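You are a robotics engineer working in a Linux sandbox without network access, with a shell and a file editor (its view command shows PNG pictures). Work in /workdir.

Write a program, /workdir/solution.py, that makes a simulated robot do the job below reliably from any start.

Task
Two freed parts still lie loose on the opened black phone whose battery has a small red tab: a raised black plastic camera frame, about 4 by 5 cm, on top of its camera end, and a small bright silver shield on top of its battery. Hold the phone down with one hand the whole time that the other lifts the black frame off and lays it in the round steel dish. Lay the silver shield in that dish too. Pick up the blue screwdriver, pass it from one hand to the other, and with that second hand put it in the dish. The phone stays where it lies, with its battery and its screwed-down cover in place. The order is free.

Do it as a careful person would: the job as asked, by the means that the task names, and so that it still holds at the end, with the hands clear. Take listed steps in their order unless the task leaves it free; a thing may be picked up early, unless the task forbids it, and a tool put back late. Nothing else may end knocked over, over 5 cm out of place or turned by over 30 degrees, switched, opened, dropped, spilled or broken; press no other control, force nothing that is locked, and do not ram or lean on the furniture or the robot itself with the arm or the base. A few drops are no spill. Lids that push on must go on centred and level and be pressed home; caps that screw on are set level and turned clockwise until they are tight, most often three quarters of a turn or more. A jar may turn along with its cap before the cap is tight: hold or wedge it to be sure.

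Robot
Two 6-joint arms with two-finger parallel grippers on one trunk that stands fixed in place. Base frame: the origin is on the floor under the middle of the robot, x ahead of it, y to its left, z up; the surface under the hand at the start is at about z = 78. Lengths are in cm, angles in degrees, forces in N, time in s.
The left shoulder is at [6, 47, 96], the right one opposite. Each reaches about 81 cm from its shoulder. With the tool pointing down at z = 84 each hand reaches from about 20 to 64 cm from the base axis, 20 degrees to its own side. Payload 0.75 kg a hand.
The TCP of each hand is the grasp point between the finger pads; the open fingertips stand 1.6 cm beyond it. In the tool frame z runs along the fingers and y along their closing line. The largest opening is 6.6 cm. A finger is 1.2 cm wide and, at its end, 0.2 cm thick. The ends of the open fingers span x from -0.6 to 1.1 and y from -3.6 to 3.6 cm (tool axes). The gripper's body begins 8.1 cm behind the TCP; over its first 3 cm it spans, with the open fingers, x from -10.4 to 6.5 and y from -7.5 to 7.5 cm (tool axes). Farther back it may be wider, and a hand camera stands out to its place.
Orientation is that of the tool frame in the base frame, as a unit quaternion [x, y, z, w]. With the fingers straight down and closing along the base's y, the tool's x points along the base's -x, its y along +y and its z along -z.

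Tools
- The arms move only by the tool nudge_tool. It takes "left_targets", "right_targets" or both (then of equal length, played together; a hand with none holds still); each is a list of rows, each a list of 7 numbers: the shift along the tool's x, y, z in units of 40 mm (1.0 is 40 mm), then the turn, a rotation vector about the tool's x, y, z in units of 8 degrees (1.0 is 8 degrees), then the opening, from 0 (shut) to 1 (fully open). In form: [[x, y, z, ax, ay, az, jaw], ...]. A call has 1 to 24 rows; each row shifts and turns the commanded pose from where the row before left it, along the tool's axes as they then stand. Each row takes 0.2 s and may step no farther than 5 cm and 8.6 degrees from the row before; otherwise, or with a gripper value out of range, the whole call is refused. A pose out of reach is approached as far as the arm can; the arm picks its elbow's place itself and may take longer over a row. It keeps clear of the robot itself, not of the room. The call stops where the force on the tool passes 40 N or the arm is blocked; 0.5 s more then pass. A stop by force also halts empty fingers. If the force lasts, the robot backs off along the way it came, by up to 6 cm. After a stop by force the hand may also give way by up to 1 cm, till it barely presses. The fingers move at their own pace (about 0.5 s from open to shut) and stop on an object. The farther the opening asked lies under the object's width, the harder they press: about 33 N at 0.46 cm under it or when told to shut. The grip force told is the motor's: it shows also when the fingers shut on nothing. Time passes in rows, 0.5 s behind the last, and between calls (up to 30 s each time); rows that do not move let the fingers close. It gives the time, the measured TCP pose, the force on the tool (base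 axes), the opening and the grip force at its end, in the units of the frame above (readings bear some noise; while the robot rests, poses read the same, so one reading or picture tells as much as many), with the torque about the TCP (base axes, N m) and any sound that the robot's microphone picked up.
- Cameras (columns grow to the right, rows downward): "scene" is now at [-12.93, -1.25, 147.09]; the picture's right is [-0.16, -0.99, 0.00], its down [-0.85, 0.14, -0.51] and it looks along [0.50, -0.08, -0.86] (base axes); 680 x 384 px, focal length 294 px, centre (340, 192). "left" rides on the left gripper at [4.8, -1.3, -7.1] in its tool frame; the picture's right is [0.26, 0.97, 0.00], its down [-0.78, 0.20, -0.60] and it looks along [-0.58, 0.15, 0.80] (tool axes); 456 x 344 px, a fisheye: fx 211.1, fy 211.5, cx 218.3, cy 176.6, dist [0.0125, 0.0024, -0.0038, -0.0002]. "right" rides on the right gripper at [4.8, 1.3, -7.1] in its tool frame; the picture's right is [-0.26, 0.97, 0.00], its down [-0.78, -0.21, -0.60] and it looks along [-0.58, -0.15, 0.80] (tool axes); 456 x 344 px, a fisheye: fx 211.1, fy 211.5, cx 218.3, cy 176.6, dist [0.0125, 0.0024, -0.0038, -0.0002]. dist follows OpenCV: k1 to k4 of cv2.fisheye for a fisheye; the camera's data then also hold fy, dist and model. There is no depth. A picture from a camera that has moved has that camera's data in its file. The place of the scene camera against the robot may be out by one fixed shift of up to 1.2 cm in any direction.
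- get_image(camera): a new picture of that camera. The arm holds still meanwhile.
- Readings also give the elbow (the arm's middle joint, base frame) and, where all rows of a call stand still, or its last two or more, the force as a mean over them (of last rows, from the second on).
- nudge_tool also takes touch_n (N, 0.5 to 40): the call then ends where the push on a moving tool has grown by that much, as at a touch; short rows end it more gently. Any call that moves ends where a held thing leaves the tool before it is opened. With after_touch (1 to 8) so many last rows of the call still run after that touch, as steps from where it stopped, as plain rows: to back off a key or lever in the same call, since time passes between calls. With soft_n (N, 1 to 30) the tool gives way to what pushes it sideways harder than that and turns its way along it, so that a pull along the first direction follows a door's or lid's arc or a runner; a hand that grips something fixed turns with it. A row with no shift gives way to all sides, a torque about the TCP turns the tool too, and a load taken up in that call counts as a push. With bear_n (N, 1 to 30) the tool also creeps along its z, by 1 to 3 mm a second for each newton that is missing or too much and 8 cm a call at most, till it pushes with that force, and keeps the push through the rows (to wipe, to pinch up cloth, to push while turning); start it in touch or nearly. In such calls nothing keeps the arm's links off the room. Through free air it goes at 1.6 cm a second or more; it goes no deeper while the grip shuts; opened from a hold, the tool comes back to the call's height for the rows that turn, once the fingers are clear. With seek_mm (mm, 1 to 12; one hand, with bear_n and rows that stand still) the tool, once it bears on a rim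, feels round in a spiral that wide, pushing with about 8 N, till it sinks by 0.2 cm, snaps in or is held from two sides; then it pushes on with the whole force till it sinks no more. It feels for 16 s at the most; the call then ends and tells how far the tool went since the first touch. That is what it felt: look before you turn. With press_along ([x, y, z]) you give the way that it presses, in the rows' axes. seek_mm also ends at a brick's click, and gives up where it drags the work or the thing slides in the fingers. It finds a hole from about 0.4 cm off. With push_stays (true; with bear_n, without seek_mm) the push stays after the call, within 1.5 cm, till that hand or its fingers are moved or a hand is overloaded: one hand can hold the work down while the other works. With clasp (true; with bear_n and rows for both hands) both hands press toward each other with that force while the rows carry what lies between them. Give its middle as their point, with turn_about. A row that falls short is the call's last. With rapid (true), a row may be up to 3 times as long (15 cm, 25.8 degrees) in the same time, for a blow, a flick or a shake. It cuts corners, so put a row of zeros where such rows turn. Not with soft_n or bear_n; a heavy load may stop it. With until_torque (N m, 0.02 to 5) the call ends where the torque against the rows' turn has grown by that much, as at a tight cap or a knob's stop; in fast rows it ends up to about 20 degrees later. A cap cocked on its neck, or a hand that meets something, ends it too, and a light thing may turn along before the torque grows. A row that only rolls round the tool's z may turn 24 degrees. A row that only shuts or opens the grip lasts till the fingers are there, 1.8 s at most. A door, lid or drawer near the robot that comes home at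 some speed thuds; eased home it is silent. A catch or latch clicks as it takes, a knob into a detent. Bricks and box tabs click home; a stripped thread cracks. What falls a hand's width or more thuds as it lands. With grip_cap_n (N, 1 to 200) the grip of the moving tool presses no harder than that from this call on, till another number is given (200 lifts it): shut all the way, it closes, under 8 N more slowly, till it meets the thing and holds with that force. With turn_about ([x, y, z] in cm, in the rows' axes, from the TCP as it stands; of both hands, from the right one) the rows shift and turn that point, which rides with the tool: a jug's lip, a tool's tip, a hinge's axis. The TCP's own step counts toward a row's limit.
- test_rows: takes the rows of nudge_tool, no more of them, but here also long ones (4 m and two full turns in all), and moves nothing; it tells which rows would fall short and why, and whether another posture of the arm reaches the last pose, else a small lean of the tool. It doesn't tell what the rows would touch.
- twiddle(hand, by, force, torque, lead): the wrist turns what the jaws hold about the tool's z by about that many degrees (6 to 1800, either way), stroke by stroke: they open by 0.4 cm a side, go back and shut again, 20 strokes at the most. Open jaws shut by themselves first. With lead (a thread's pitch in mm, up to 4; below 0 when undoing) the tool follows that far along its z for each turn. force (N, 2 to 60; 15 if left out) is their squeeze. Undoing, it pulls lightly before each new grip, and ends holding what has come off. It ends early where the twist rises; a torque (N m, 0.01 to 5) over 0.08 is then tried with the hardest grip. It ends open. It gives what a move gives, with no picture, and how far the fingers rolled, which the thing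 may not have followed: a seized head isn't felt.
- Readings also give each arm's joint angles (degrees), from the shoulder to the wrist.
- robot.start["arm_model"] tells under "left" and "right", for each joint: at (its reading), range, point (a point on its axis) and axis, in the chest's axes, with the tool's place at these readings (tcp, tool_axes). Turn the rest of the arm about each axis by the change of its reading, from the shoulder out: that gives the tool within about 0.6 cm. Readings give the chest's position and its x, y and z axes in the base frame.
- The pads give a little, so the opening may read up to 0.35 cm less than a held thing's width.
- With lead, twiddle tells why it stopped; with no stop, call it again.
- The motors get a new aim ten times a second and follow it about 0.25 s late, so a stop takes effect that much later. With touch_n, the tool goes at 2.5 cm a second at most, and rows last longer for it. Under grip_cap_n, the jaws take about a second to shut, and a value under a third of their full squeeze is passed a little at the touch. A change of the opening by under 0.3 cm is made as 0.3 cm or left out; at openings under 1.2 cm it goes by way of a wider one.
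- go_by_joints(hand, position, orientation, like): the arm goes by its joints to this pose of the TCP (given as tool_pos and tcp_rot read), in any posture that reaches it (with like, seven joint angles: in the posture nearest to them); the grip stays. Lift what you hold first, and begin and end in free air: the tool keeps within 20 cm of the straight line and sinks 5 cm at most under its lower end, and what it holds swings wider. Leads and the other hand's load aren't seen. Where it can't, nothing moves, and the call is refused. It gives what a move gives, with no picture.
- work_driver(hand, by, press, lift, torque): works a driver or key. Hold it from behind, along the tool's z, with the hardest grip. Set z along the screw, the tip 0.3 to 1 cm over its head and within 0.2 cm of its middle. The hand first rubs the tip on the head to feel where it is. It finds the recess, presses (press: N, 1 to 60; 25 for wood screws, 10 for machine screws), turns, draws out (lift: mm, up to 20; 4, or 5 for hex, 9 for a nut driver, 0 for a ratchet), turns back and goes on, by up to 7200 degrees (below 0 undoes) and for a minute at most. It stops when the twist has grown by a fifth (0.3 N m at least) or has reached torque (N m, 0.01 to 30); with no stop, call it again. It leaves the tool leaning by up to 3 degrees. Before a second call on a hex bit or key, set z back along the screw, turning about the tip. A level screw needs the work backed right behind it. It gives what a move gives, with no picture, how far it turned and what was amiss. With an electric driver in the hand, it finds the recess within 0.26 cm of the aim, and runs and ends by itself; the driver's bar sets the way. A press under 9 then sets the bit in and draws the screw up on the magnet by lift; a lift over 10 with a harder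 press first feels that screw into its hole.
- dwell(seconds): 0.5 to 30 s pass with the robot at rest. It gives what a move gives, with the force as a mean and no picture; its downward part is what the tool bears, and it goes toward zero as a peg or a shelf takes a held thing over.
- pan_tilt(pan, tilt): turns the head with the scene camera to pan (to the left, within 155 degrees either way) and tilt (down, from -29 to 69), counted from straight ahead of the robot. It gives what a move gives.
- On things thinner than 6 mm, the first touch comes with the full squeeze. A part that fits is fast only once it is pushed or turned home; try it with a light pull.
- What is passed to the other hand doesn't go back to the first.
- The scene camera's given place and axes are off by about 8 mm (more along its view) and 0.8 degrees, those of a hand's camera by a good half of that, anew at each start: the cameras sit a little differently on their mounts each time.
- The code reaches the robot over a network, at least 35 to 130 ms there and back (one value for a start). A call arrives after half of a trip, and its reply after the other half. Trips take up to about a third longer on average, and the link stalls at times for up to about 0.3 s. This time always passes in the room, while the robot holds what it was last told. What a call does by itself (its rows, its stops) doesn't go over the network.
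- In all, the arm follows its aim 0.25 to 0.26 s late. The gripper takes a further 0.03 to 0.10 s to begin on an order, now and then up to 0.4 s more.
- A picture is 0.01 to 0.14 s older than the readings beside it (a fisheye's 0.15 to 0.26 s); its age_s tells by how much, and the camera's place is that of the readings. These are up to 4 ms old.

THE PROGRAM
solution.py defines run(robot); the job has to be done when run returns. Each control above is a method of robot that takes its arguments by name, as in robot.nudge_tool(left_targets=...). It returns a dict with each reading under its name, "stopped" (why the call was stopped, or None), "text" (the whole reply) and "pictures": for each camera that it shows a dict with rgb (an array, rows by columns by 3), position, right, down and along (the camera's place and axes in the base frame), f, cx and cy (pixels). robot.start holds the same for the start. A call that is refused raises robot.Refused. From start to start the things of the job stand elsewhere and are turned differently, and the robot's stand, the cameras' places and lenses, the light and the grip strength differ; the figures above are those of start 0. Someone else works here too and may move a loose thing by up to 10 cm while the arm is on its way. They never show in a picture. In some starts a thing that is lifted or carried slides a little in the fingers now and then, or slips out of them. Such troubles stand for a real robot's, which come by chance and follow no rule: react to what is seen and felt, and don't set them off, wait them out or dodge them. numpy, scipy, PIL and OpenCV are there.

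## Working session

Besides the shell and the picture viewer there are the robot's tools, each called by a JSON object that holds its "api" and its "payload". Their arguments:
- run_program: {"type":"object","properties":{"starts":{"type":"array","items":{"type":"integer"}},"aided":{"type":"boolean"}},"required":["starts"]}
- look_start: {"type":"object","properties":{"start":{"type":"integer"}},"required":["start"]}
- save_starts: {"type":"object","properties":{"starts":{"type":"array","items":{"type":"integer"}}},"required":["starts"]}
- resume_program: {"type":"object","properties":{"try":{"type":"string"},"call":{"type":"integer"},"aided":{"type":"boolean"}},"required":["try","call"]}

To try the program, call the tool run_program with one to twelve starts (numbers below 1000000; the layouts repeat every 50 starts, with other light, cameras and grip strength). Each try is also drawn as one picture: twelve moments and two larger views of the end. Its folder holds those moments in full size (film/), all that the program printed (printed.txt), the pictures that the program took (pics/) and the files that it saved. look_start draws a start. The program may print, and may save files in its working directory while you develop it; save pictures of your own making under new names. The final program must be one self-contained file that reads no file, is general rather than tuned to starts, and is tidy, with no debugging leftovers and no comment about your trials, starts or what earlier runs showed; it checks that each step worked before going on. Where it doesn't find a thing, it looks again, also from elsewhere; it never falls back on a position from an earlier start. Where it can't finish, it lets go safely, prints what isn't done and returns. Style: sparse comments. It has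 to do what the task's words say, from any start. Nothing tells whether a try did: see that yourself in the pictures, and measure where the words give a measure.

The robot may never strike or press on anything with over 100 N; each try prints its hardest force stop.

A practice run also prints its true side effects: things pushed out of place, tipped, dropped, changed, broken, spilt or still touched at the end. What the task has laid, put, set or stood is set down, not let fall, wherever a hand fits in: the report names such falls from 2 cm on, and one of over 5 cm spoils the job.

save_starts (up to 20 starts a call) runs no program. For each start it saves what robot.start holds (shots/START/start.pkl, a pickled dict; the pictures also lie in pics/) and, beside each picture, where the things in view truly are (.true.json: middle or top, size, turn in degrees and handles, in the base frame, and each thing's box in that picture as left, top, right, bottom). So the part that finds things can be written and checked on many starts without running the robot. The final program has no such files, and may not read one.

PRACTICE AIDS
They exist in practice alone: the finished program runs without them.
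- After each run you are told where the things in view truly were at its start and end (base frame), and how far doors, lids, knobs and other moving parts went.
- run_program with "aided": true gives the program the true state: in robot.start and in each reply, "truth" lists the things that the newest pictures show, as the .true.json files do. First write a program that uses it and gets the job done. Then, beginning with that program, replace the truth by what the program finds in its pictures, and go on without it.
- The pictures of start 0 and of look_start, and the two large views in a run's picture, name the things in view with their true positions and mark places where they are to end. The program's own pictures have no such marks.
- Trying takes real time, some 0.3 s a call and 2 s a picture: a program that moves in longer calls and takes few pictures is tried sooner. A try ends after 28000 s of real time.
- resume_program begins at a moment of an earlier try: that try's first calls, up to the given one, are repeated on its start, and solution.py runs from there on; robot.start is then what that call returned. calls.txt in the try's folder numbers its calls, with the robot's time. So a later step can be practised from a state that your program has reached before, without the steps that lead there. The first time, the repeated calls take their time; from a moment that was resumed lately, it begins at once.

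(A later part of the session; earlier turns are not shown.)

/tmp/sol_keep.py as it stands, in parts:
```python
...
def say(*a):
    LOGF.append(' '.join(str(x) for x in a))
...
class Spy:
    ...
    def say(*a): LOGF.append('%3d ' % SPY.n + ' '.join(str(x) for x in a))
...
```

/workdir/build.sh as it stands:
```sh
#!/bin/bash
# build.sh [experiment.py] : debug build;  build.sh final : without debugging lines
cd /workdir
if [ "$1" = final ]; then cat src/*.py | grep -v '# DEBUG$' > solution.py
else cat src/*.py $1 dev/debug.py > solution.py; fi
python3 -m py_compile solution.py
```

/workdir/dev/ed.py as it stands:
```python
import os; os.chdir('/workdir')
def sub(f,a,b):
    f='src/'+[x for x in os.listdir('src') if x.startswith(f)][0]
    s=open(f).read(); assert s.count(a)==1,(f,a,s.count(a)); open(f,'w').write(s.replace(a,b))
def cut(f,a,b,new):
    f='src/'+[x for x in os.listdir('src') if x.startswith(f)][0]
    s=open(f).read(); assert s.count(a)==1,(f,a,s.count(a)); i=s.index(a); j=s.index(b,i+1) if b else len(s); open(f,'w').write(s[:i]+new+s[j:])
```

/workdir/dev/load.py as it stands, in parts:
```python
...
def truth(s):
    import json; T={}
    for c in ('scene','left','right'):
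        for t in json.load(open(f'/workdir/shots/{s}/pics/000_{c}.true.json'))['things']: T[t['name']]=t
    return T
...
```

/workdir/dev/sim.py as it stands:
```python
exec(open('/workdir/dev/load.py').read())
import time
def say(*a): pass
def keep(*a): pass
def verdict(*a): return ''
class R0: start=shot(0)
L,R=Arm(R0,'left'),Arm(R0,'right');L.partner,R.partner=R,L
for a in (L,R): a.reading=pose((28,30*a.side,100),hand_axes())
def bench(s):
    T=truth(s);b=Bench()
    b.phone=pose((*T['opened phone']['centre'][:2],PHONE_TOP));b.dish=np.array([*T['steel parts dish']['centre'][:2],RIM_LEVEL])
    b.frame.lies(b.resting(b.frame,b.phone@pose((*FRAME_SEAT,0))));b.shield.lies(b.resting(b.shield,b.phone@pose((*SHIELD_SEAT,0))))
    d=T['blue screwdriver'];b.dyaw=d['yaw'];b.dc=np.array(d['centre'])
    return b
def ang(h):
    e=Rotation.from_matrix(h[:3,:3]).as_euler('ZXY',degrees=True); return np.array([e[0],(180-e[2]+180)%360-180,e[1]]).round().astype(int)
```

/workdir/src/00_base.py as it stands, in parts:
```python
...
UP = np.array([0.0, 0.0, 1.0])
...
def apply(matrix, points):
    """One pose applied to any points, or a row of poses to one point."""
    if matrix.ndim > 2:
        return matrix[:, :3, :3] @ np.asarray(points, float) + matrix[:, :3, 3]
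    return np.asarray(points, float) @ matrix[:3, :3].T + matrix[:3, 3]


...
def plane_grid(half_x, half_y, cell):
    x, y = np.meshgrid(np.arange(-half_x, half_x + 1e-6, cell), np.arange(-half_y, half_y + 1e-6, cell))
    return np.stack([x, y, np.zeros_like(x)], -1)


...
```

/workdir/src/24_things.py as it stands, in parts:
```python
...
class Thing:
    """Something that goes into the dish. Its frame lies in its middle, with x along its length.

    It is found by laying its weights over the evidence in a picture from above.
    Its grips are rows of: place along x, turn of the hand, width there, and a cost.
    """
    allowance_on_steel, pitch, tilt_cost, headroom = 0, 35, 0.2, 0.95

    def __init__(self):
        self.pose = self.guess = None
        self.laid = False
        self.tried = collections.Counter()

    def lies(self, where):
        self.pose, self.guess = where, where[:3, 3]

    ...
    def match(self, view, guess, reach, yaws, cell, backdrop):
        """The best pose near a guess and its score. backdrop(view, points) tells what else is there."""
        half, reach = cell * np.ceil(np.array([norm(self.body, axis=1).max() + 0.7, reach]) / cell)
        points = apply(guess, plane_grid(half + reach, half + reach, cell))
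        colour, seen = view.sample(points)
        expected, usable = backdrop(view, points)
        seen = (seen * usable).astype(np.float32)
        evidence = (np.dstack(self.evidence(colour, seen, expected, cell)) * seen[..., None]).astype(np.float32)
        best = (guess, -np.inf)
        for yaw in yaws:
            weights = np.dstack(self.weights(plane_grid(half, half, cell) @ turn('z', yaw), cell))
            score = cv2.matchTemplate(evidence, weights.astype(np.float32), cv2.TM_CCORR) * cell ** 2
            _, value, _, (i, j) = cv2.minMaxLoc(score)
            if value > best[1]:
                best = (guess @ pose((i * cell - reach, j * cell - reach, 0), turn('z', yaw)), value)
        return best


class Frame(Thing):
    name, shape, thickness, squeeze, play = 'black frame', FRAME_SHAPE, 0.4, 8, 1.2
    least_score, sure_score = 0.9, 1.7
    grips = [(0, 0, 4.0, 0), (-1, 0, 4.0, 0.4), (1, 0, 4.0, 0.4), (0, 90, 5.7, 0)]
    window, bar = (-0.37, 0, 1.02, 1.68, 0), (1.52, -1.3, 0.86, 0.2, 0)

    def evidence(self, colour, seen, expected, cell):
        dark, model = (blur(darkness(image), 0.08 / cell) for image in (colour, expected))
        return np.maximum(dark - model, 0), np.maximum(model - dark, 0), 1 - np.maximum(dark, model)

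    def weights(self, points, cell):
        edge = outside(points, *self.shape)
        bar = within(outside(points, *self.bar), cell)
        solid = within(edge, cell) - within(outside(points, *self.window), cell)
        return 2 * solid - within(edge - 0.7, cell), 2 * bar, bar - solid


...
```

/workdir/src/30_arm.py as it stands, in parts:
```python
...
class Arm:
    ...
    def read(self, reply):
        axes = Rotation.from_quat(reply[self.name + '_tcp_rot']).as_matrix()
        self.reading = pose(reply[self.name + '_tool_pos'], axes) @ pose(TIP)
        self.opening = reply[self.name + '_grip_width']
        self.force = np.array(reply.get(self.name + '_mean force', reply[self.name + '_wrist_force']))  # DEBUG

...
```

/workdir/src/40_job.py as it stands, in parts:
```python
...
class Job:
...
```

View /workdir/v/a.png

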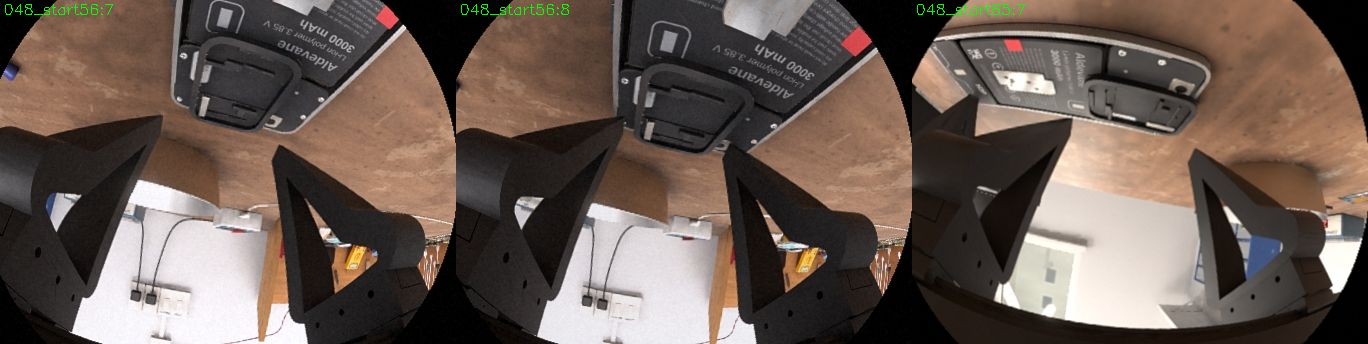

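```bash
cd /workdir; python - <<'E'
exec(open('/workdir/dev/ed.py').read())
sub('24',"(-1, 0, 4.0, 0.4), (1, 0, 4.0, 0.4), (0, 90, 5.7, 0)]","(-1, 0, 4.0, 1.2), (1, 0, 4.0, 1.2), (0, 90, 5.7, 0)]")
sub('24',"points = apply(guess, plane_grid(half + reach, half + reach, cell))","points = apply(guess, plane_grid(half + reach, half + reach, cell) + UP * self.face_height)")
sub('24',"    allowance_on_steel, pitch, tilt_cost, headroom = 0, 35, 0.2, 0.95\n","    allowance_on_steel = face_height = 0\n    pitch, tilt_cost, headroom = 35, 0.2, 0.95\n")
sub('24',"    least_score, sure_score = 0.9, 1.7\n","    least_score, sure_score, face_height = 0.9, 1.7, 0.13\n")
E
cat > dev/e29.py <<'E'


_hover = Job.hover
def _h(self, arm, landmark, target):
    _hover(self, arm, landmark, target)
    if arm.load:
        t = SPY.truth.get({'black frame': 'camera frame', 'silver shield': 'shield can'}.get(arm.load.name, arm.load.name))
        if t: say('EXP hover', arm.load.name[:6], 'z %.2f/%.1f tilt %s' % ((arm.pose @ arm.held)[2, 3], t['centre'][2], t['tilt']))
Job.hover = _h
E
./build.sh dev/e29.py; export OMP_NUM_THREADS=1; timeout 500 python dev/h20.py 35 0.2 5
```

```text
0 l d66 r16 hold 1.2 [ 90  20 -20] apart 5.7 | x0 270 p35 e0.1 | lay 1.1 [-44  35   0] e0.1 tilt 0 z 79.3
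5 l d66 r16 hold 1.2 [ 90  15 -20] apart 4.9 | x0 270 p35 e0.1 | lay 1.1 [-49  35   0] e0.1 tilt 0 z 79.3
10 r d67 r19 hold 1.2 [-90  10  20] apart 5.0 | x0 90 p35 e0.1 | lay 1.1 [38 35  0] e0.1 tilt 0 z 79.3
15 l d72 r18 hold 1.2 [ 90  15 -20] apart 5.7 | x0 270 p40 e0.1 | lay 4.5 [-45  40   0] e1.9 tilt 0 z 79.9
20 l d65 r19 hold 0.9 [ 90  25 -20] apart 4.5 | x0 180 p30 e0.7 | lay 0.3 [-35  30   0] e0.1 tilt 0 z 78.5
25 l d68 r16 hold 1.2 [ 90  15 -20] apart 4.9 | x0 270 p35 e0.1 | lay 1.8 [-43  35   0] e0.4 tilt 0 z 79.5
30 l d71 r19 hold 0.9 [ 60  35 -30] apart 1.6 | x0 0 p35 e0.1 | lay 3.2 [-33  35   0] e1.1 tilt 0 z 79.7
35 r d70 r14 hold 1.4 [-60  30  40] apart 1.8 | x0 0 p35 e0.2 | lay 2.2 [39 35  0] e0.4 tilt 0 z 79.7
[0.   0.53 4.24]
```

{"api": "run_program", "payload": {"starts": [50,56,62,65,71,77], "aided": true}}

```text
start 50: the program ran to its end; ended at 247 s after 154 calls; force stops 0; side effects: none; picture: runs/049_start50/film.png
truly, at the start (base frame, cm): opened phone middle [36.0, 10.0, 78.4], turned -90.0 degrees; camera frame middle [40.9, 9.5, 78.9], turned -90.0 degrees; steel parts dish middle [53.9, 0.9, 80.1], turned -1.0 degrees; shield can middle [34.5, 10.0, 78.8], turned -90.0 degrees; blue screwdriver middle [36.1, -3.0, 78.5], turned 166.0 degrees; board cover middle [41.1, 10.0, 78.6], turned -90.0 degrees; phone battery middle [35.1, 10.0, 78.5], turned -90.0 degrees; usb plug middle [71.1, 20.0, 79.1], turned -90.0 degrees; charger switch middle [74.8, 20.0, 82.0], turned to -9.0 degrees (shut -9.0, open 9.0); small plastic cup middle [70.5, -11.0, 80.0], turned -90.0 degrees; bench charger middle [77.1, 20.0, 79.8], turned -90.0 degrees; tape scrap middle [72.6, 43.3, 78.1], turned -175.0 degrees
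truly, at the end (base frame, cm): opened phone middle [36.2, 9.9, 78.4], turned -90.0 degrees; camera frame middle [53.6, 0.9, 78.6], turned -53.0 degrees; steel parts dish middle [53.7, 1.0, 80.1], turned -2.0 degrees; shield can middle [51.6, 3.5, 78.7], turned -145.0 degrees; blue screwdriver middle [53.6, 1.3, 79.6], turned 126.0 degrees; phone battery middle [35.3, 9.9, 78.5], turned -90.0 degrees; board cover middle [41.3, 10.0, 78.6], turned -90.0 degrees; phone screw middle [42.8, 6.9, 78.6], turned -90.0 degrees
truly, parts that move: charger switch turns from -9 (shut) to 9 (open) degrees: -9 at the start, -9 to -9 on the way, -9 at the end; phone power button slides from 0 (shut) to 1 (open) mm: -0 at the start, -0 to -0 on the way, -0 at the end; heater knob turns from 0 (shut) to 120 (open) degrees: 0 at the start, 0 to 0 on the way, 0 at the end
All three things lie in the dish.

start 56: the program ran to its end; ended at 392 s after 235 calls; force stops 0; side effects: camera frame was let fall 2 cm into its place; picture: runs/049_start56/film.png
truly, at the start (base frame, cm): opened phone middle [41.0, 10.0, 78.4], turned -90.0 degrees; camera frame middle [45.9, 9.5, 78.9], turned -90.0 degrees; steel parts dish middle [60.0, 4.7, 80.1], turned 101.0 degrees; shield can middle [39.5, 10.0, 78.8], turned -90.0 degrees; blue screwdriver middle [43.1, -8.5, 78.5], turned -52.0 degrees; phone battery middle [40.1, 10.0, 78.5], turned -90.0 degrees; board cover middle [46.1, 10.0, 78.6], turned -90.0 degrees
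truly, at the end (base frame, cm): opened phone middle [41.0, 10.0, 78.4], turned -89.0 degrees; camera frame middle [59.2, -3.0, 78.6], turned -134.0 degrees; steel parts dish middle [61.4, -5.1, 80.1], turned 99.0 degrees; shield can middle [59.1, -7.8, 78.5], turned -131.0 degrees; blue screwdriver middle [61.6, -5.6, 79.3], turned -44.0 degrees; phone battery middle [40.1, 10.0, 78.5], turned -89.0 degrees; board cover middle [46.1, 10.2, 78.6], turned -89.0 degrees
truly, parts that move: charger switch turns from -9 (shut) to 9 (open) degrees: -9 at the start, -9 to -9 on the way, -9 at the end; heater knob turns from 0 (shut) to 120 (open) degrees: 0 at the start, 0 to 0 on the way, 0 at the end; phone power button slides from 0 (shut) to 1 (open) mm: -0 at the start, -0 to -0 on the way, -0 at the end
Trouble: the black frame slipped out of the left hand.
Trouble: the silver shield slipped out of the left hand.
Trouble: the silver shield slipped out of the left hand.
All three things lie in the dish.

start 62: the program ran to its end; ended at 276 s after 168 calls; force stops 0; side effects: none; picture: runs/049_start62/film.png
truly, at the start (base frame, cm): opened phone middle [36.0, 0.0, 78.4], turned -90.0 degrees; camera frame middle [40.9, -0.5, 78.9], turned -90.0 degrees; steel parts dish middle [58.6, -5.8, 80.1], turned -116.0 degrees; shield can middle [34.5, 0.0, 78.8], turned -90.0 degrees; blue screwdriver middle [43.3, -16.5, 78.5], turned 168.0 degrees; phone battery middle [35.1, 0.0, 78.5], turned -90.0 degrees; board cover middle [41.1, 0.0, 78.6], turned -90.0 degrees; usb plug middle [71.1, 10.0, 79.1], turned -90.0 degrees
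truly, at the end (base frame, cm): opened phone middle [36.2, -0.2, 78.4], turned -89.0 degrees; camera frame middle [57.8, -6.2, 78.6], turned -132.0 degrees; steel parts dish middle [58.4, -5.7, 80.1], turned -116.0 degrees; shield can middle [60.2, -7.0, 78.9], turned -69.0 degrees; blue screwdriver middle [58.3, -5.8, 79.3], turned 127.0 degrees; phone battery middle [35.3, -0.2, 78.5], turned -89.0 degrees; board cover middle [41.3, -0.1, 78.6], turned -89.0 degrees
truly, parts that move: phone power button slides from 0 (shut) to 1 (open) mm: -0 at the start, -0 to -0 on the way, -0 at the end; charger switch turns from -9 (shut) to 9 (open) degrees: -9 at the start, -9 to -9 on the way, -9 at the end; heater knob turns from 0 (shut) to 120 (open) degrees: 0 at the start, 0 to 0 on the way, 0 at the end
Trouble: the blue screwdriver is no longer where it was.
All three things lie in the dish.

start 65: the program ran to its end; ended at 474 s after 282 calls; force stops 0; side effects: none; picture: runs/049_start65/film.png
truly, at the start (base frame, cm): opened phone middle [36.0, 5.0, 78.4], turned -90.0 degrees; camera frame middle [40.9, 4.5, 78.9], turned -90.0 degrees; steel parts dish middle [56.6, -3.8, 80.1], turned 171.0 degrees; shield can middle [34.5, 5.0, 78.8], turned -90.0 degrees; blue screwdriver middle [25.8, -13.4, 78.5], turned -112.0 degrees; phone battery middle [35.1, 5.0, 78.5], turned -90.0 degrees; board cover middle [41.1, 5.0, 78.6], turned -90.0 degrees; small plastic cup middle [70.5, -16.0, 80.0], turned -90.0 degrees
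truly, at the end (base frame, cm): opened phone middle [36.0, 5.5, 78.4], turned -91.0 degrees; camera frame middle [56.0, -3.7, 78.6], turned -45.0 degrees; steel parts dish middle [56.1, -3.5, 80.1], turned 172.0 degrees; shield can middle [57.9, -5.7, 78.7], turned 123.0 degrees; blue screwdriver middle [56.4, -3.6, 79.3], turned 45.0 degrees; phone battery middle [35.1, 5.5, 78.5], turned -91.0 degrees; board cover middle [41.1, 5.5, 78.6], turned -91.0 degrees
truly, parts that move: heater knob turns from 0 (shut) to 120 (open) degrees: 0 at the start, 0 to 0 on the way, 0 at the end; charger switch turns from -9 (shut) to 9 (open) degrees: -9 at the start, -9 to -9 on the way, -9 at the end; phone power button slides from 0 (shut) to 1 (open) mm: -0 at the start, -0 to -0 on the way, -0 at the end
Trouble: the silver shield slipped out of the right hand.
Trouble: the right hand missed the silver shield (opening 0.0 cm).
Trouble: the silver shield slipped out of the right hand.
Trouble: the silver shield slipped out of the right hand.
Trouble: the silver shield slipped out of the right hand.
Trouble: the silver shield slipped out of the right hand.
All three things lie in the dish.

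start 71: the program ran to its end; ended at 234 s after 153 calls; force stops 0; side effects: none; picture: runs/049_start71/film.png
truly, at the start (base frame, cm): opened phone middle [36.0, 5.0, 78.4], turned -90.0 degrees; camera frame middle [40.9, 4.5, 78.9], turned -90.0 degrees; steel parts dish middle [55.3, -6.8, 80.1], turned -36.0 degrees; shield can middle [34.5, 5.0, 78.8], turned -90.0 degrees; blue screwdriver middle [36.7, -2.9, 78.5], turned 68.0 degrees; phone battery middle [35.1, 5.0, 78.5], turned -90.0 degrees; board cover middle [41.1, 5.0, 78.6], turned -90.0 degrees; small plastic cup middle [70.5, -16.0, 80.0], turned -90.0 degrees
truly, at the end (base frame, cm): opened phone middle [36.1, 5.0, 78.4], turned -90.0 degrees; camera frame middle [55.7, -5.4, 78.6], turned -120.0 degrees; steel parts dish middle [55.2, -6.9, 80.1], turned -36.0 degrees; shield can middle [54.2, -9.4, 78.5], turned -81.0 degrees; blue screwdriver middle [54.9, -6.5, 79.4], turned 90.0 degrees; phone battery middle [35.2, 5.0, 78.5], turned -90.0 degrees; board cover middle [41.2, 5.0, 78.6], turned -90.0 degrees; phone power button middle [37.3, 1.3, 78.4], slid to -0.0 (shut 0.0, open 0.1)
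truly, parts that move: charger switch turns from -9 (shut) to 9 (open) degrees: -9 at the start, -9 to -9 on the way, -9 at the end; phone power button slides from 0 (shut) to 1 (open) mm: -0 at the start, -0 to -0 on the way, -0 at the end; heater knob turns from 0 (shut) to 120 (open) degrees: 0 at the start, 0 to 0 on the way, 0 at the end
All three things lie in the dish.

start 77: the program ran to its end; ended at 253 s after 154 calls; force stops 0; side effects: none; picture: runs/049_start77/film.png
truly, at the start (base frame, cm): opened phone middle [36.0, 5.0, 78.4], turned -90.0 degrees; camera frame middle [40.9, 4.5, 78.9], turned -90.0 degrees; steel parts dish middle [55.9, -3.4, 80.1], turned -116.0 degrees; shield can middle [34.5, 5.0, 78.8], turned -90.0 degrees; blue screwdriver middle [33.1, -17.5, 78.5], turned 136.0 degrees; phone battery middle [35.1, 5.0, 78.5], turned -90.0 degrees; board cover middle [41.1, 5.0, 78.6], turned -90.0 degrees
truly, at the end (base frame, cm): opened phone middle [36.2, 4.7, 78.4], turned -89.0 degrees; camera frame middle [55.8, -3.2, 78.6], turned -45.0 degrees; steel parts dish middle [55.6, -3.2, 80.1], turned -115.0 degrees; shield can middle [53.4, -0.8, 78.7], turned -137.0 degrees; blue screwdriver middle [55.5, -2.7, 79.6], turned 134.0 degrees; phone battery middle [35.3, 4.7, 78.5], turned -89.0 degrees; board cover middle [41.3, 4.8, 78.6], turned -89.0 degrees
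truly, parts that move: charger switch turns from -9 (shut) to 9 (open) degrees: -9 at the start, -9 to -9 on the way, -9 at the end; heater knob turns from 0 (shut) to 120 (open) degrees: 0 at the start, 0 to 0 on the way, 0 at the end; phone power button slides from 0 (shut) to 1 (open) mm: -0 at the start, -0 to -0 on the way, -0 at the end
All three things lie in the dish.
```

```bash
cd /workdir; for s in 50 56 62 65 71 77; do echo "== $s"; grep -E "grasp .*(black|silver)|EXP hover (black|silver)|stopped in" runs/049_start$s/log.txt | sed -E 's/, way_out.*//; s/the held thing.*//' | cut -c1-110; done; awk '$1>=36 && $1<=80' runs/049_start56/log.txt | grep -E "track|jaw|move|lay|dish q" | cut -c1-150
```

```text
== 50
 23 grasp left black frame 2.1 Grasp(x=0, yaw=270, pitch=35, width=5.7, opening=6.6
 43 EXP hover black  z 83.11/83.3 tilt 3
 61 grasp left silver shield 1.8 Grasp(x=0, yaw=0, pitch=25, width=1.8, opening=3.6
 81 EXP hover silver z 83.22/83.4 tilt 3
== 56
 23 grasp left black frame 2.4 Grasp(x=0, yaw=0, pitch=30, width=4.0, opening=5.8
 41    [call 41] nudge_tool stopped in row 11 (left hand): 
 47 grasp left black frame 12.3 Grasp(x=0, yaw=0, pitch=45, width=4.0, opening=5.8
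 67 EXP hover black  z 84.11/84.1 tilt 1
 85 grasp left silver shield 12.1 Grasp(x=0, yaw=0, pitch=45, width=1.8, opening=3.6
103    [call 103] nudge_tool stopped in row 6 (left hand): 
111 grasp left silver shield 12.4 Grasp(x=0.7, yaw=0, pitch=45, width=1.8, opening=3.6
131    [call 131] nudge_tool stopped in row 12 (left hand): 
137 grasp right silver shield 4.3 Grasp(x=0, yaw=270, pitch=30, width=3.6, opening=5.4
160 EXP hover silver z 84.24/84.4 tilt 0
== 62
 23 grasp right black frame 2.1 Grasp(x=0, yaw=90, pitch=35, width=5.7, opening=6.6
 43 EXP hover black  z 83.53/83.6 tilt 1
 61 grasp right silver shield 2.6 Grasp(x=0, yaw=0, pitch=40, width=1.8, opening=3.6
 81 EXP hover silver z 83.38/83.5 tilt 1
== 65
 23 grasp left black frame 4.6 Grasp(x=0, yaw=270, pitch=40, width=5.7, opening=6.6
 44 EXP hover black  z 83.58/83.6 tilt 5
 62 grasp right silver shield 2.4 Grasp(x=0, yaw=0, pitch=40, width=1.8, opening=3.6
 80    [call 80] nudge_tool stopped in row 6 (right hand): 
 85 grasp right silver shield 3.1 Grasp(x=0, yaw=270, pitch=25, width=3.6, opening=5.4
107 grasp right silver shield 2.5 Grasp(x=0, yaw=180, pitch=40, width=1.8, opening=3.6
125    [call 125] nudge_tool stopped in row 6 (right hand): 
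130 grasp right silver shield 2.3 Grasp(x=0, yaw=180, pitch=40, width=1.8, opening=3.6
147    [call 147] nudge_tool stopped in row 6 (right hand): 
152 grasp right silver shield 2.2 Grasp(x=0, yaw=0, pitch=40, width=1.8, opening=3.6
170    [call 170] nudge_tool stopped in row 5 (right hand): 
175 grasp right silver shield 2.0 Grasp(x=0, yaw=180, pitch=35, width=1.8, opening=3.6
193    [call 193] nudge_tool stopped in row 12 (right hand): 
== 71
 23 grasp right black frame 1.6 Grasp(x=0, yaw=90, pitch=35, width=5.7, opening=6.6
 43 EXP hover black  z 83.52/83.7 tilt 1
 61 grasp right silver shield 1.4 Grasp(x=0, yaw=0, pitch=30, width=1.8, opening=3.6
 81 EXP hover silver z 83.64/83.9 tilt 0
== 77
 23 grasp left black frame 4.1 Grasp(x=0, yaw=270, pitch=40, width=5.7, opening=6.6
 43 EXP hover black  z 83.52/83.6 tilt 5
 61 grasp left silver shield 3.6 Grasp(x=0, yaw=180, pitch=35, width=1.8, opening=3.6
 81 EXP hover silver z 83.26/83.4 tilt 2
 39 jaw left 0 3.94
 40 move left to [46.32  9.3  83.53] off [-0.01  0.14 -0.26] 0.5 F [-1.22  2.97 -8.84] w 3.94 effort 0.09
 40 lay [-28  30   0] [-1.76  0.95 79.26] [-40.4   67.66  40.87   8.97  42.38 -17.2 ]
 44 jaw left 6.6 6.59
 45 move left to [56.34  6.85 85.  ] off [-0.07 -0.1   0.11] 0.5 F [ 20.55 -17.37  -2.98] w 6.59 effort 0.03
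 47 dish quality 0.2 0.17 dz -2.95 [ 0.05 -0.11 -0.03]
 47 dish quality 0.81 0.8 dz 0.43 [ 0.52  2.04 -0.32]
 47 track black frame [55.28  6.65 78.2 ] -14 up [0. 0.] score 9.61 ERR [ 0.36  0.02 -0.  ] yaw 1 (tilt 0)
 47 track black frame [54.95  6.78 78.2 ] 165 up [0. 0.] score 4.99 ERR [0.03 0.15 0.  ] yaw 180 (tilt 0)
 48 move left to [55.61  6.56 84.34] off [-0.05 -0.17  0.39] 0.6 F [ 2.87 -1.96  3.94] w 5.7 effort 0.58
 50 dish quality 0.7 0.66 dz -0.49 [ 0.44 -2.08 -0.43]
 50 track black frame [54.84  6.61 78.2 ] -15 up [0. 0.] score 10.27 ERR [-0.08 -0.01 -0.  ] yaw 0 (tilt 0)
 51 move left to [55.17  6.52 80.84] off [ 0.09 -0.2   0.48] 0.5 F [-12.64  12.97   4.79] w 5.7 effort 0.75
 53 dish quality 0.3 0.38 dz 0.48 [-5.27 -0.55  5.37]
 53 dish quality 0.39 0.25 dz -1.05 [-2.94 -6.75  3.06]
 53 track black frame [54.64  6.67 78.2 ] -15 up [0. 0.] score 9.16 ERR [-0.29  0.04  0.  ] yaw 0 (tilt 0)
 54 move left to [54.97  6.58 79.64] off [ 0.09 -0.02  0.34] 0.2 F [ 3.35 -3.63  4.48] w 5.7 effort 0.87
 56 dish quality 0.25 0.17 dz 0.25 [ 0.07  0.09 -0.07]
 56 dish quality 0.28 0.13 dz 0.04 [ 0.04 -0.03 -0.04]
 56 track black frame [54.57  6.68 78.2 ] -15 up [0. 0.] score 6.46 ERR [-0.35  0.06  0.  ] yaw 0 (tilt 0)
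 57 move left to [54.9   6.6  79.44] off [ 0.03 -0.1   0.29] 0.5 F [ 2.64 -2.24  4.3 ] w 5.18 effort 0.9
 58 move left to [54.9   6.6  78.39] off [ 0.05 -0.15  0.14] 0.2 F [-10.77  11.66   6.97] w 5.18 effort 0.99
 63 jaw left 0 3.94
 64 move left to [54.95  6.41 82.92] off [-0.01 -0.01  0.06] 0.3 F [-1.77  2.7  -7.79] w 3.94 effort 0.58
 64 lay [-43  45   0] [-1.09  1.03 80.22] [-43.4   77.48  25.68  -0.    31.85   0.  ]
 65 move left to [59.86 -3.92 84.44] off [-0.02 -0.11  0.04] 0.3 F [-25.29  22.86   1.54] w 3.94 effort 3.51
 67 dish quality 0.84 0.9 dz -0.26 [ 0.34  0.33 -0.34]
 67 lay [-43  45   0] [-2.19  2.05 80.91] [-43.22  73.27  32.81  -0.    28.92   0.  ]
 68 move left to [59.32 -3.1  83.54] off [-0.09  0.09 -0.62] 0.5 F [ 26.14 -24.43  -5.38] w 3.94 effort 1.9
 70 dish quality 0.72 0.87 dz 0.08 [-0.03  0.02  0.03]
 71 move left to [59.32 -3.05 82.34] off [-0.06 -0.04  0.17] 0.2 F [ 5.62 -6.34  4.25] w 3.94 effort 1.79
 72 move left to [59.32 -3.05 80.94] off [-0.   -0.02  0.18] 0.2 F [-12.78  10.97   4.48] w 3.94 effort 1.76
 75 jaw left 4.64 4.64
 76 move left to [59.37 -3.08 87.03] off [-0.11  0.05 -0.47] 0.5 F [-2.93  2.63 -8.69] w 4.64 effort 2.25
 78 dish quality 0.83 0.86 dz -0.18 [ 0.16  0.28 -0.15]
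 78 track black frame [59.32 -3.08 78.4 ] -43 up [0. 0.] score 5.62 ERR [ 0.35 -0.32 -0.2 ] yaw 0 (tilt 0)
 79 move right to [34.65  7.86 82.07] off [-0.29 -0.56 -2.15] 1.9 F [ 3.38  7.23 -8.53] w 0.0 effort 0.02
 80 move right to [ 28. -30. 100.] off [-0.02  0.42  1.34] 1.0 F [10.44  9.46  3.35] w 0.0 effort 0.02
```

```bash
cd /workdir; awk '$1>=76 && $1<=200' runs/049_start65/log.txt | grep -E "track|jaw .* 0 | lay |stopped|TROUBLE|press" | sed -E 's/the held thing.*//; s/ up \[.*\] score/ score/' | awk '/track/{t=$0; if(!seen){print; seen=1}; next} /TROUBLE/{seen=0} {if(t!="" && /press/){print t; t=""}; print}' | cut -c1-140
```

```text
 78 jaw right 0 1.78
 79 lay [ 0 40  0] [ 1.99 -3.01 79.61] [ 45.01  64.42  50.38 -42.06  42.89  71.09]
 80    [call 80] nudge_tool stopped in row 6 (right hand): 
 80 TROUBLE the silver shield slipped out of the right hand
 85 track silver shield [38.69 -1.03 78.05] 158 score 4.0 ERR [-0.15 -0.08 -0.05] yaw -1 (tilt 180)
 94 track silver shield [38.79 -1.   78.05] 160 score 3.71 ERR [-0.05 -0.05 -0.05] yaw 0 (tilt 180)
 97 press right [0.1  0.1  0.29] F [ -9.7 -13.6   8.2]
100 jaw right 0 0.0
101 TROUBLE the right hand missed the silver shield (opening 0.0 cm)
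107 track silver shield [40.12 -1.78 78.05] 160 score 3.67 ERR [ 0.08  0.06 -0.05] yaw 2 (tilt 180)
116 track silver shield [40.1  -1.84 78.05] 160 score 3.36 ERR [ 0.06  0.01 -0.05] yaw 1 (tilt 180)
120 press right [-0.04 -0.08  0.03] F [-3.6 -7.9  9.4]
124 jaw right 0 1.78
125    [call 125] nudge_tool stopped in row 6 (right hand): 
125 TROUBLE the silver shield slipped out of the right hand
130 track silver shield [40.1  -1.87 78.05] 162 score 3.87 ERR [ 0.06  0.07 -0.05] yaw 3 (tilt 180)
139 track silver shield [40.14 -1.95 78.05] 162 score 3.55 ERR [ 0.11 -0.   -0.05] yaw 3 (tilt 180)
142 press right [-0.02  0.23  0.07] F [ -5.3 -12.2   6.6]
146 jaw right 0 1.78
147    [call 147] nudge_tool stopped in row 6 (right hand): 
147 TROUBLE the silver shield slipped out of the right hand
152 track silver shield [40.25 -1.75 78.05] 164 score 3.87 ERR [ 0.01  0.1  -0.05] yaw 2 (tilt 180)
161 track silver shield [40.22 -1.8  78.05] -16 score 3.57 ERR [-0.01  0.04 -0.05] yaw 182 (tilt 180)
164 press right [-0.02 -0.15  0.05] F [0.8 3.6 7.8]
168 jaw right 0 1.78
169 lay [ 0 40  0] [ 2.02 -2.99 79.63] [ 45.62  63.84  51.55 -42.49  42.47  71.7 ]
170    [call 170] nudge_tool stopped in row 5 (right hand): 
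170 TROUBLE the silver shield slipped out of the right hand
175 track silver shield [41.2  -2.29 78.05] 168 score 3.84 ERR [-0.34 -0.14 -0.05] yaw 1 (tilt 180)
184 track silver shield [41.78 -2.26 78.05] 168 score 3.82 ERR [ 0.24 -0.12 -0.05] yaw 1 (tilt 180)
187 press right [0.17 0.08 0.27] F [3.1 8.1 9.8]
191 jaw right 0 1.74
192 lay [11 35  0] [ 2.52 -2.58 78.86] [ 42.82  65.38  47.34 -28.32  40.21  49.72]
193    [call 193] nudge_tool stopped in row 12 (right hand): 
193 TROUBLE the silver shield slipped out of the right hand
198 track silver shield [57.71 -7.01 78.55] 30 score 2.36 ERR [ 0.33  0.33 -0.15] yaw 179 (tilt 166)
```

```bash
cd /workdir; sed -n '79,81p' runs/049_start65/calls.txt | cut -c1-900; cat > dev/r1.py <<'E'
import numpy as np
from scipy.spatial.transform import Rotation
STEP=0.4
def run(robot):
    R=Rotation.from_quat(robot.start['right_tcp_rot']).as_matrix()
    def go(v,step):
        n=int(np.ceil(np.linalg.norm(v)/step)); rows=[[*(R.T@v/n/4),0,0,0,0]]*n
        for i in range(0,n,24):
            r=robot.nudge_tool(right_targets=rows[i:i+24])
            print(step,r['time'],r['right_tool_pos'],r['right_grip_width'],r['stopped'])
            if r['stopped']: return True
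    print(robot.start['time'],robot.start['right_tool_pos'])
    robot.dwell(seconds=10); print(robot.dwell(seconds=1)['right_grip_width'])
    for step in (STEP,2.5):
        for v in ([10,-12,0],[-10,12,0]):
            if go(np.array(v,float),step): return
E
cp dev/r1.py solution.py
```

```text
79 138.8 s nudge_tool
80 141.7 s nudge_tool
81 143.3 s dwell
```

{"api": "resume_program", "payload": {"try": "049_start65", "call": 79, "aided": true}}

```text
start 65: the program ran to its end; ended at 156 s after 3 calls; force stops 0; side effects: none; picture: runs/050_start65/film.png
truly, at the start (base frame, cm): opened phone middle [36.0, 5.0, 78.4], turned -90.0 degrees; camera frame middle [40.9, 4.5, 78.9], turned -90.0 degrees; steel parts dish middle [56.6, -3.8, 80.1], turned 171.0 degrees; shield can middle [34.5, 5.0, 78.8], turned -90.0 degrees; blue screwdriver middle [25.8, -13.4, 78.5], turned -112.0 degrees; phone battery middle [35.1, 5.0, 78.5], turned -90.0 degrees; board cover middle [41.1, 5.0, 78.6], turned -90.0 degrees; small plastic cup middle [70.5, -16.0, 80.0], turned -90.0 degrees
truly, at the end (base frame, cm): opened phone middle [36.2, 4.9, 78.4], turned -90.0 degrees; camera frame middle [56.3, -4.0, 78.6], turned -46.0 degrees; steel parts dish middle [56.5, -3.8, 80.1], turned 171.0 degrees; shield can middle [37.8, 0.0, 78.1], turned -87.0 degrees; blue screwdriver middle [25.8, -13.4, 78.5], turned -112.0 degrees; phone power button middle [37.4, 1.3, 78.4], slid to -0.0 (shut 0.0, open 0.1); board cover middle [41.3, 5.0, 78.6], turned -90.0 degrees; phone battery middle [35.3, 4.9, 78.5], turned -90.0 degrees; small plastic cup middle [70.5, -16.0, 80.0], turned -90.0 degrees; customer's board middle [75.0, 1.0,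 78.1], turned -90.0 degrees; customer's battery middle [75.0, -8.5, 78.2], turned -84.0 degrees; bench charger middle [77.1, 15.0, 79.8], turned -90.0 degrees
truly, parts that move: heater knob turns from 0 (shut) to 120 (open) degrees: 0 at the start, 0 to 0 on the way, 0 at the end; phone power button slides from 0 (shut) to 1 (open) mm: -0 at the start, -0 to -0 on the way, -0 at the end
138.8 [34.48, 4.54, 83.91]
1.78
0.4 155.7 [38.68, -0.44, 84.44] 0.0 stopped in row 18 (right hand): the held thing left the tool; the commanded pose is now the measured one
```

```bash
cd /workdir && ls && wc -l src/*.py && cat build.sh && ls runs | tail -5
```

```text
__pycache__
build.sh
dev
mont.py
pics
runs
shots
solution.py
src
src_bak_047
src_old1
start0
tab.py
v
  239 src/00_base.py
   81 src/10_fingers.py
  101 src/20_phone.py
   54 src/22_dish.py
  154 src/24_things.py
  263 src/30_arm.py
  249 src/35_bench.py
  418 src/40_job.py
 1559 total
#!/bin/bash
# build.sh [experiment.py] : debug build;  build.sh final : without debugging lines
cd /workdir
if [ "$1" = final ]; then cat src/*.py | grep -v '# DEBUG$' > solution.py
else cat src/*.py $1 dev/debug.py > solution.py; fi
python3 -m py_compile solution.py
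049_start62
049_start65
049_start71
049_start77
050_start65
```

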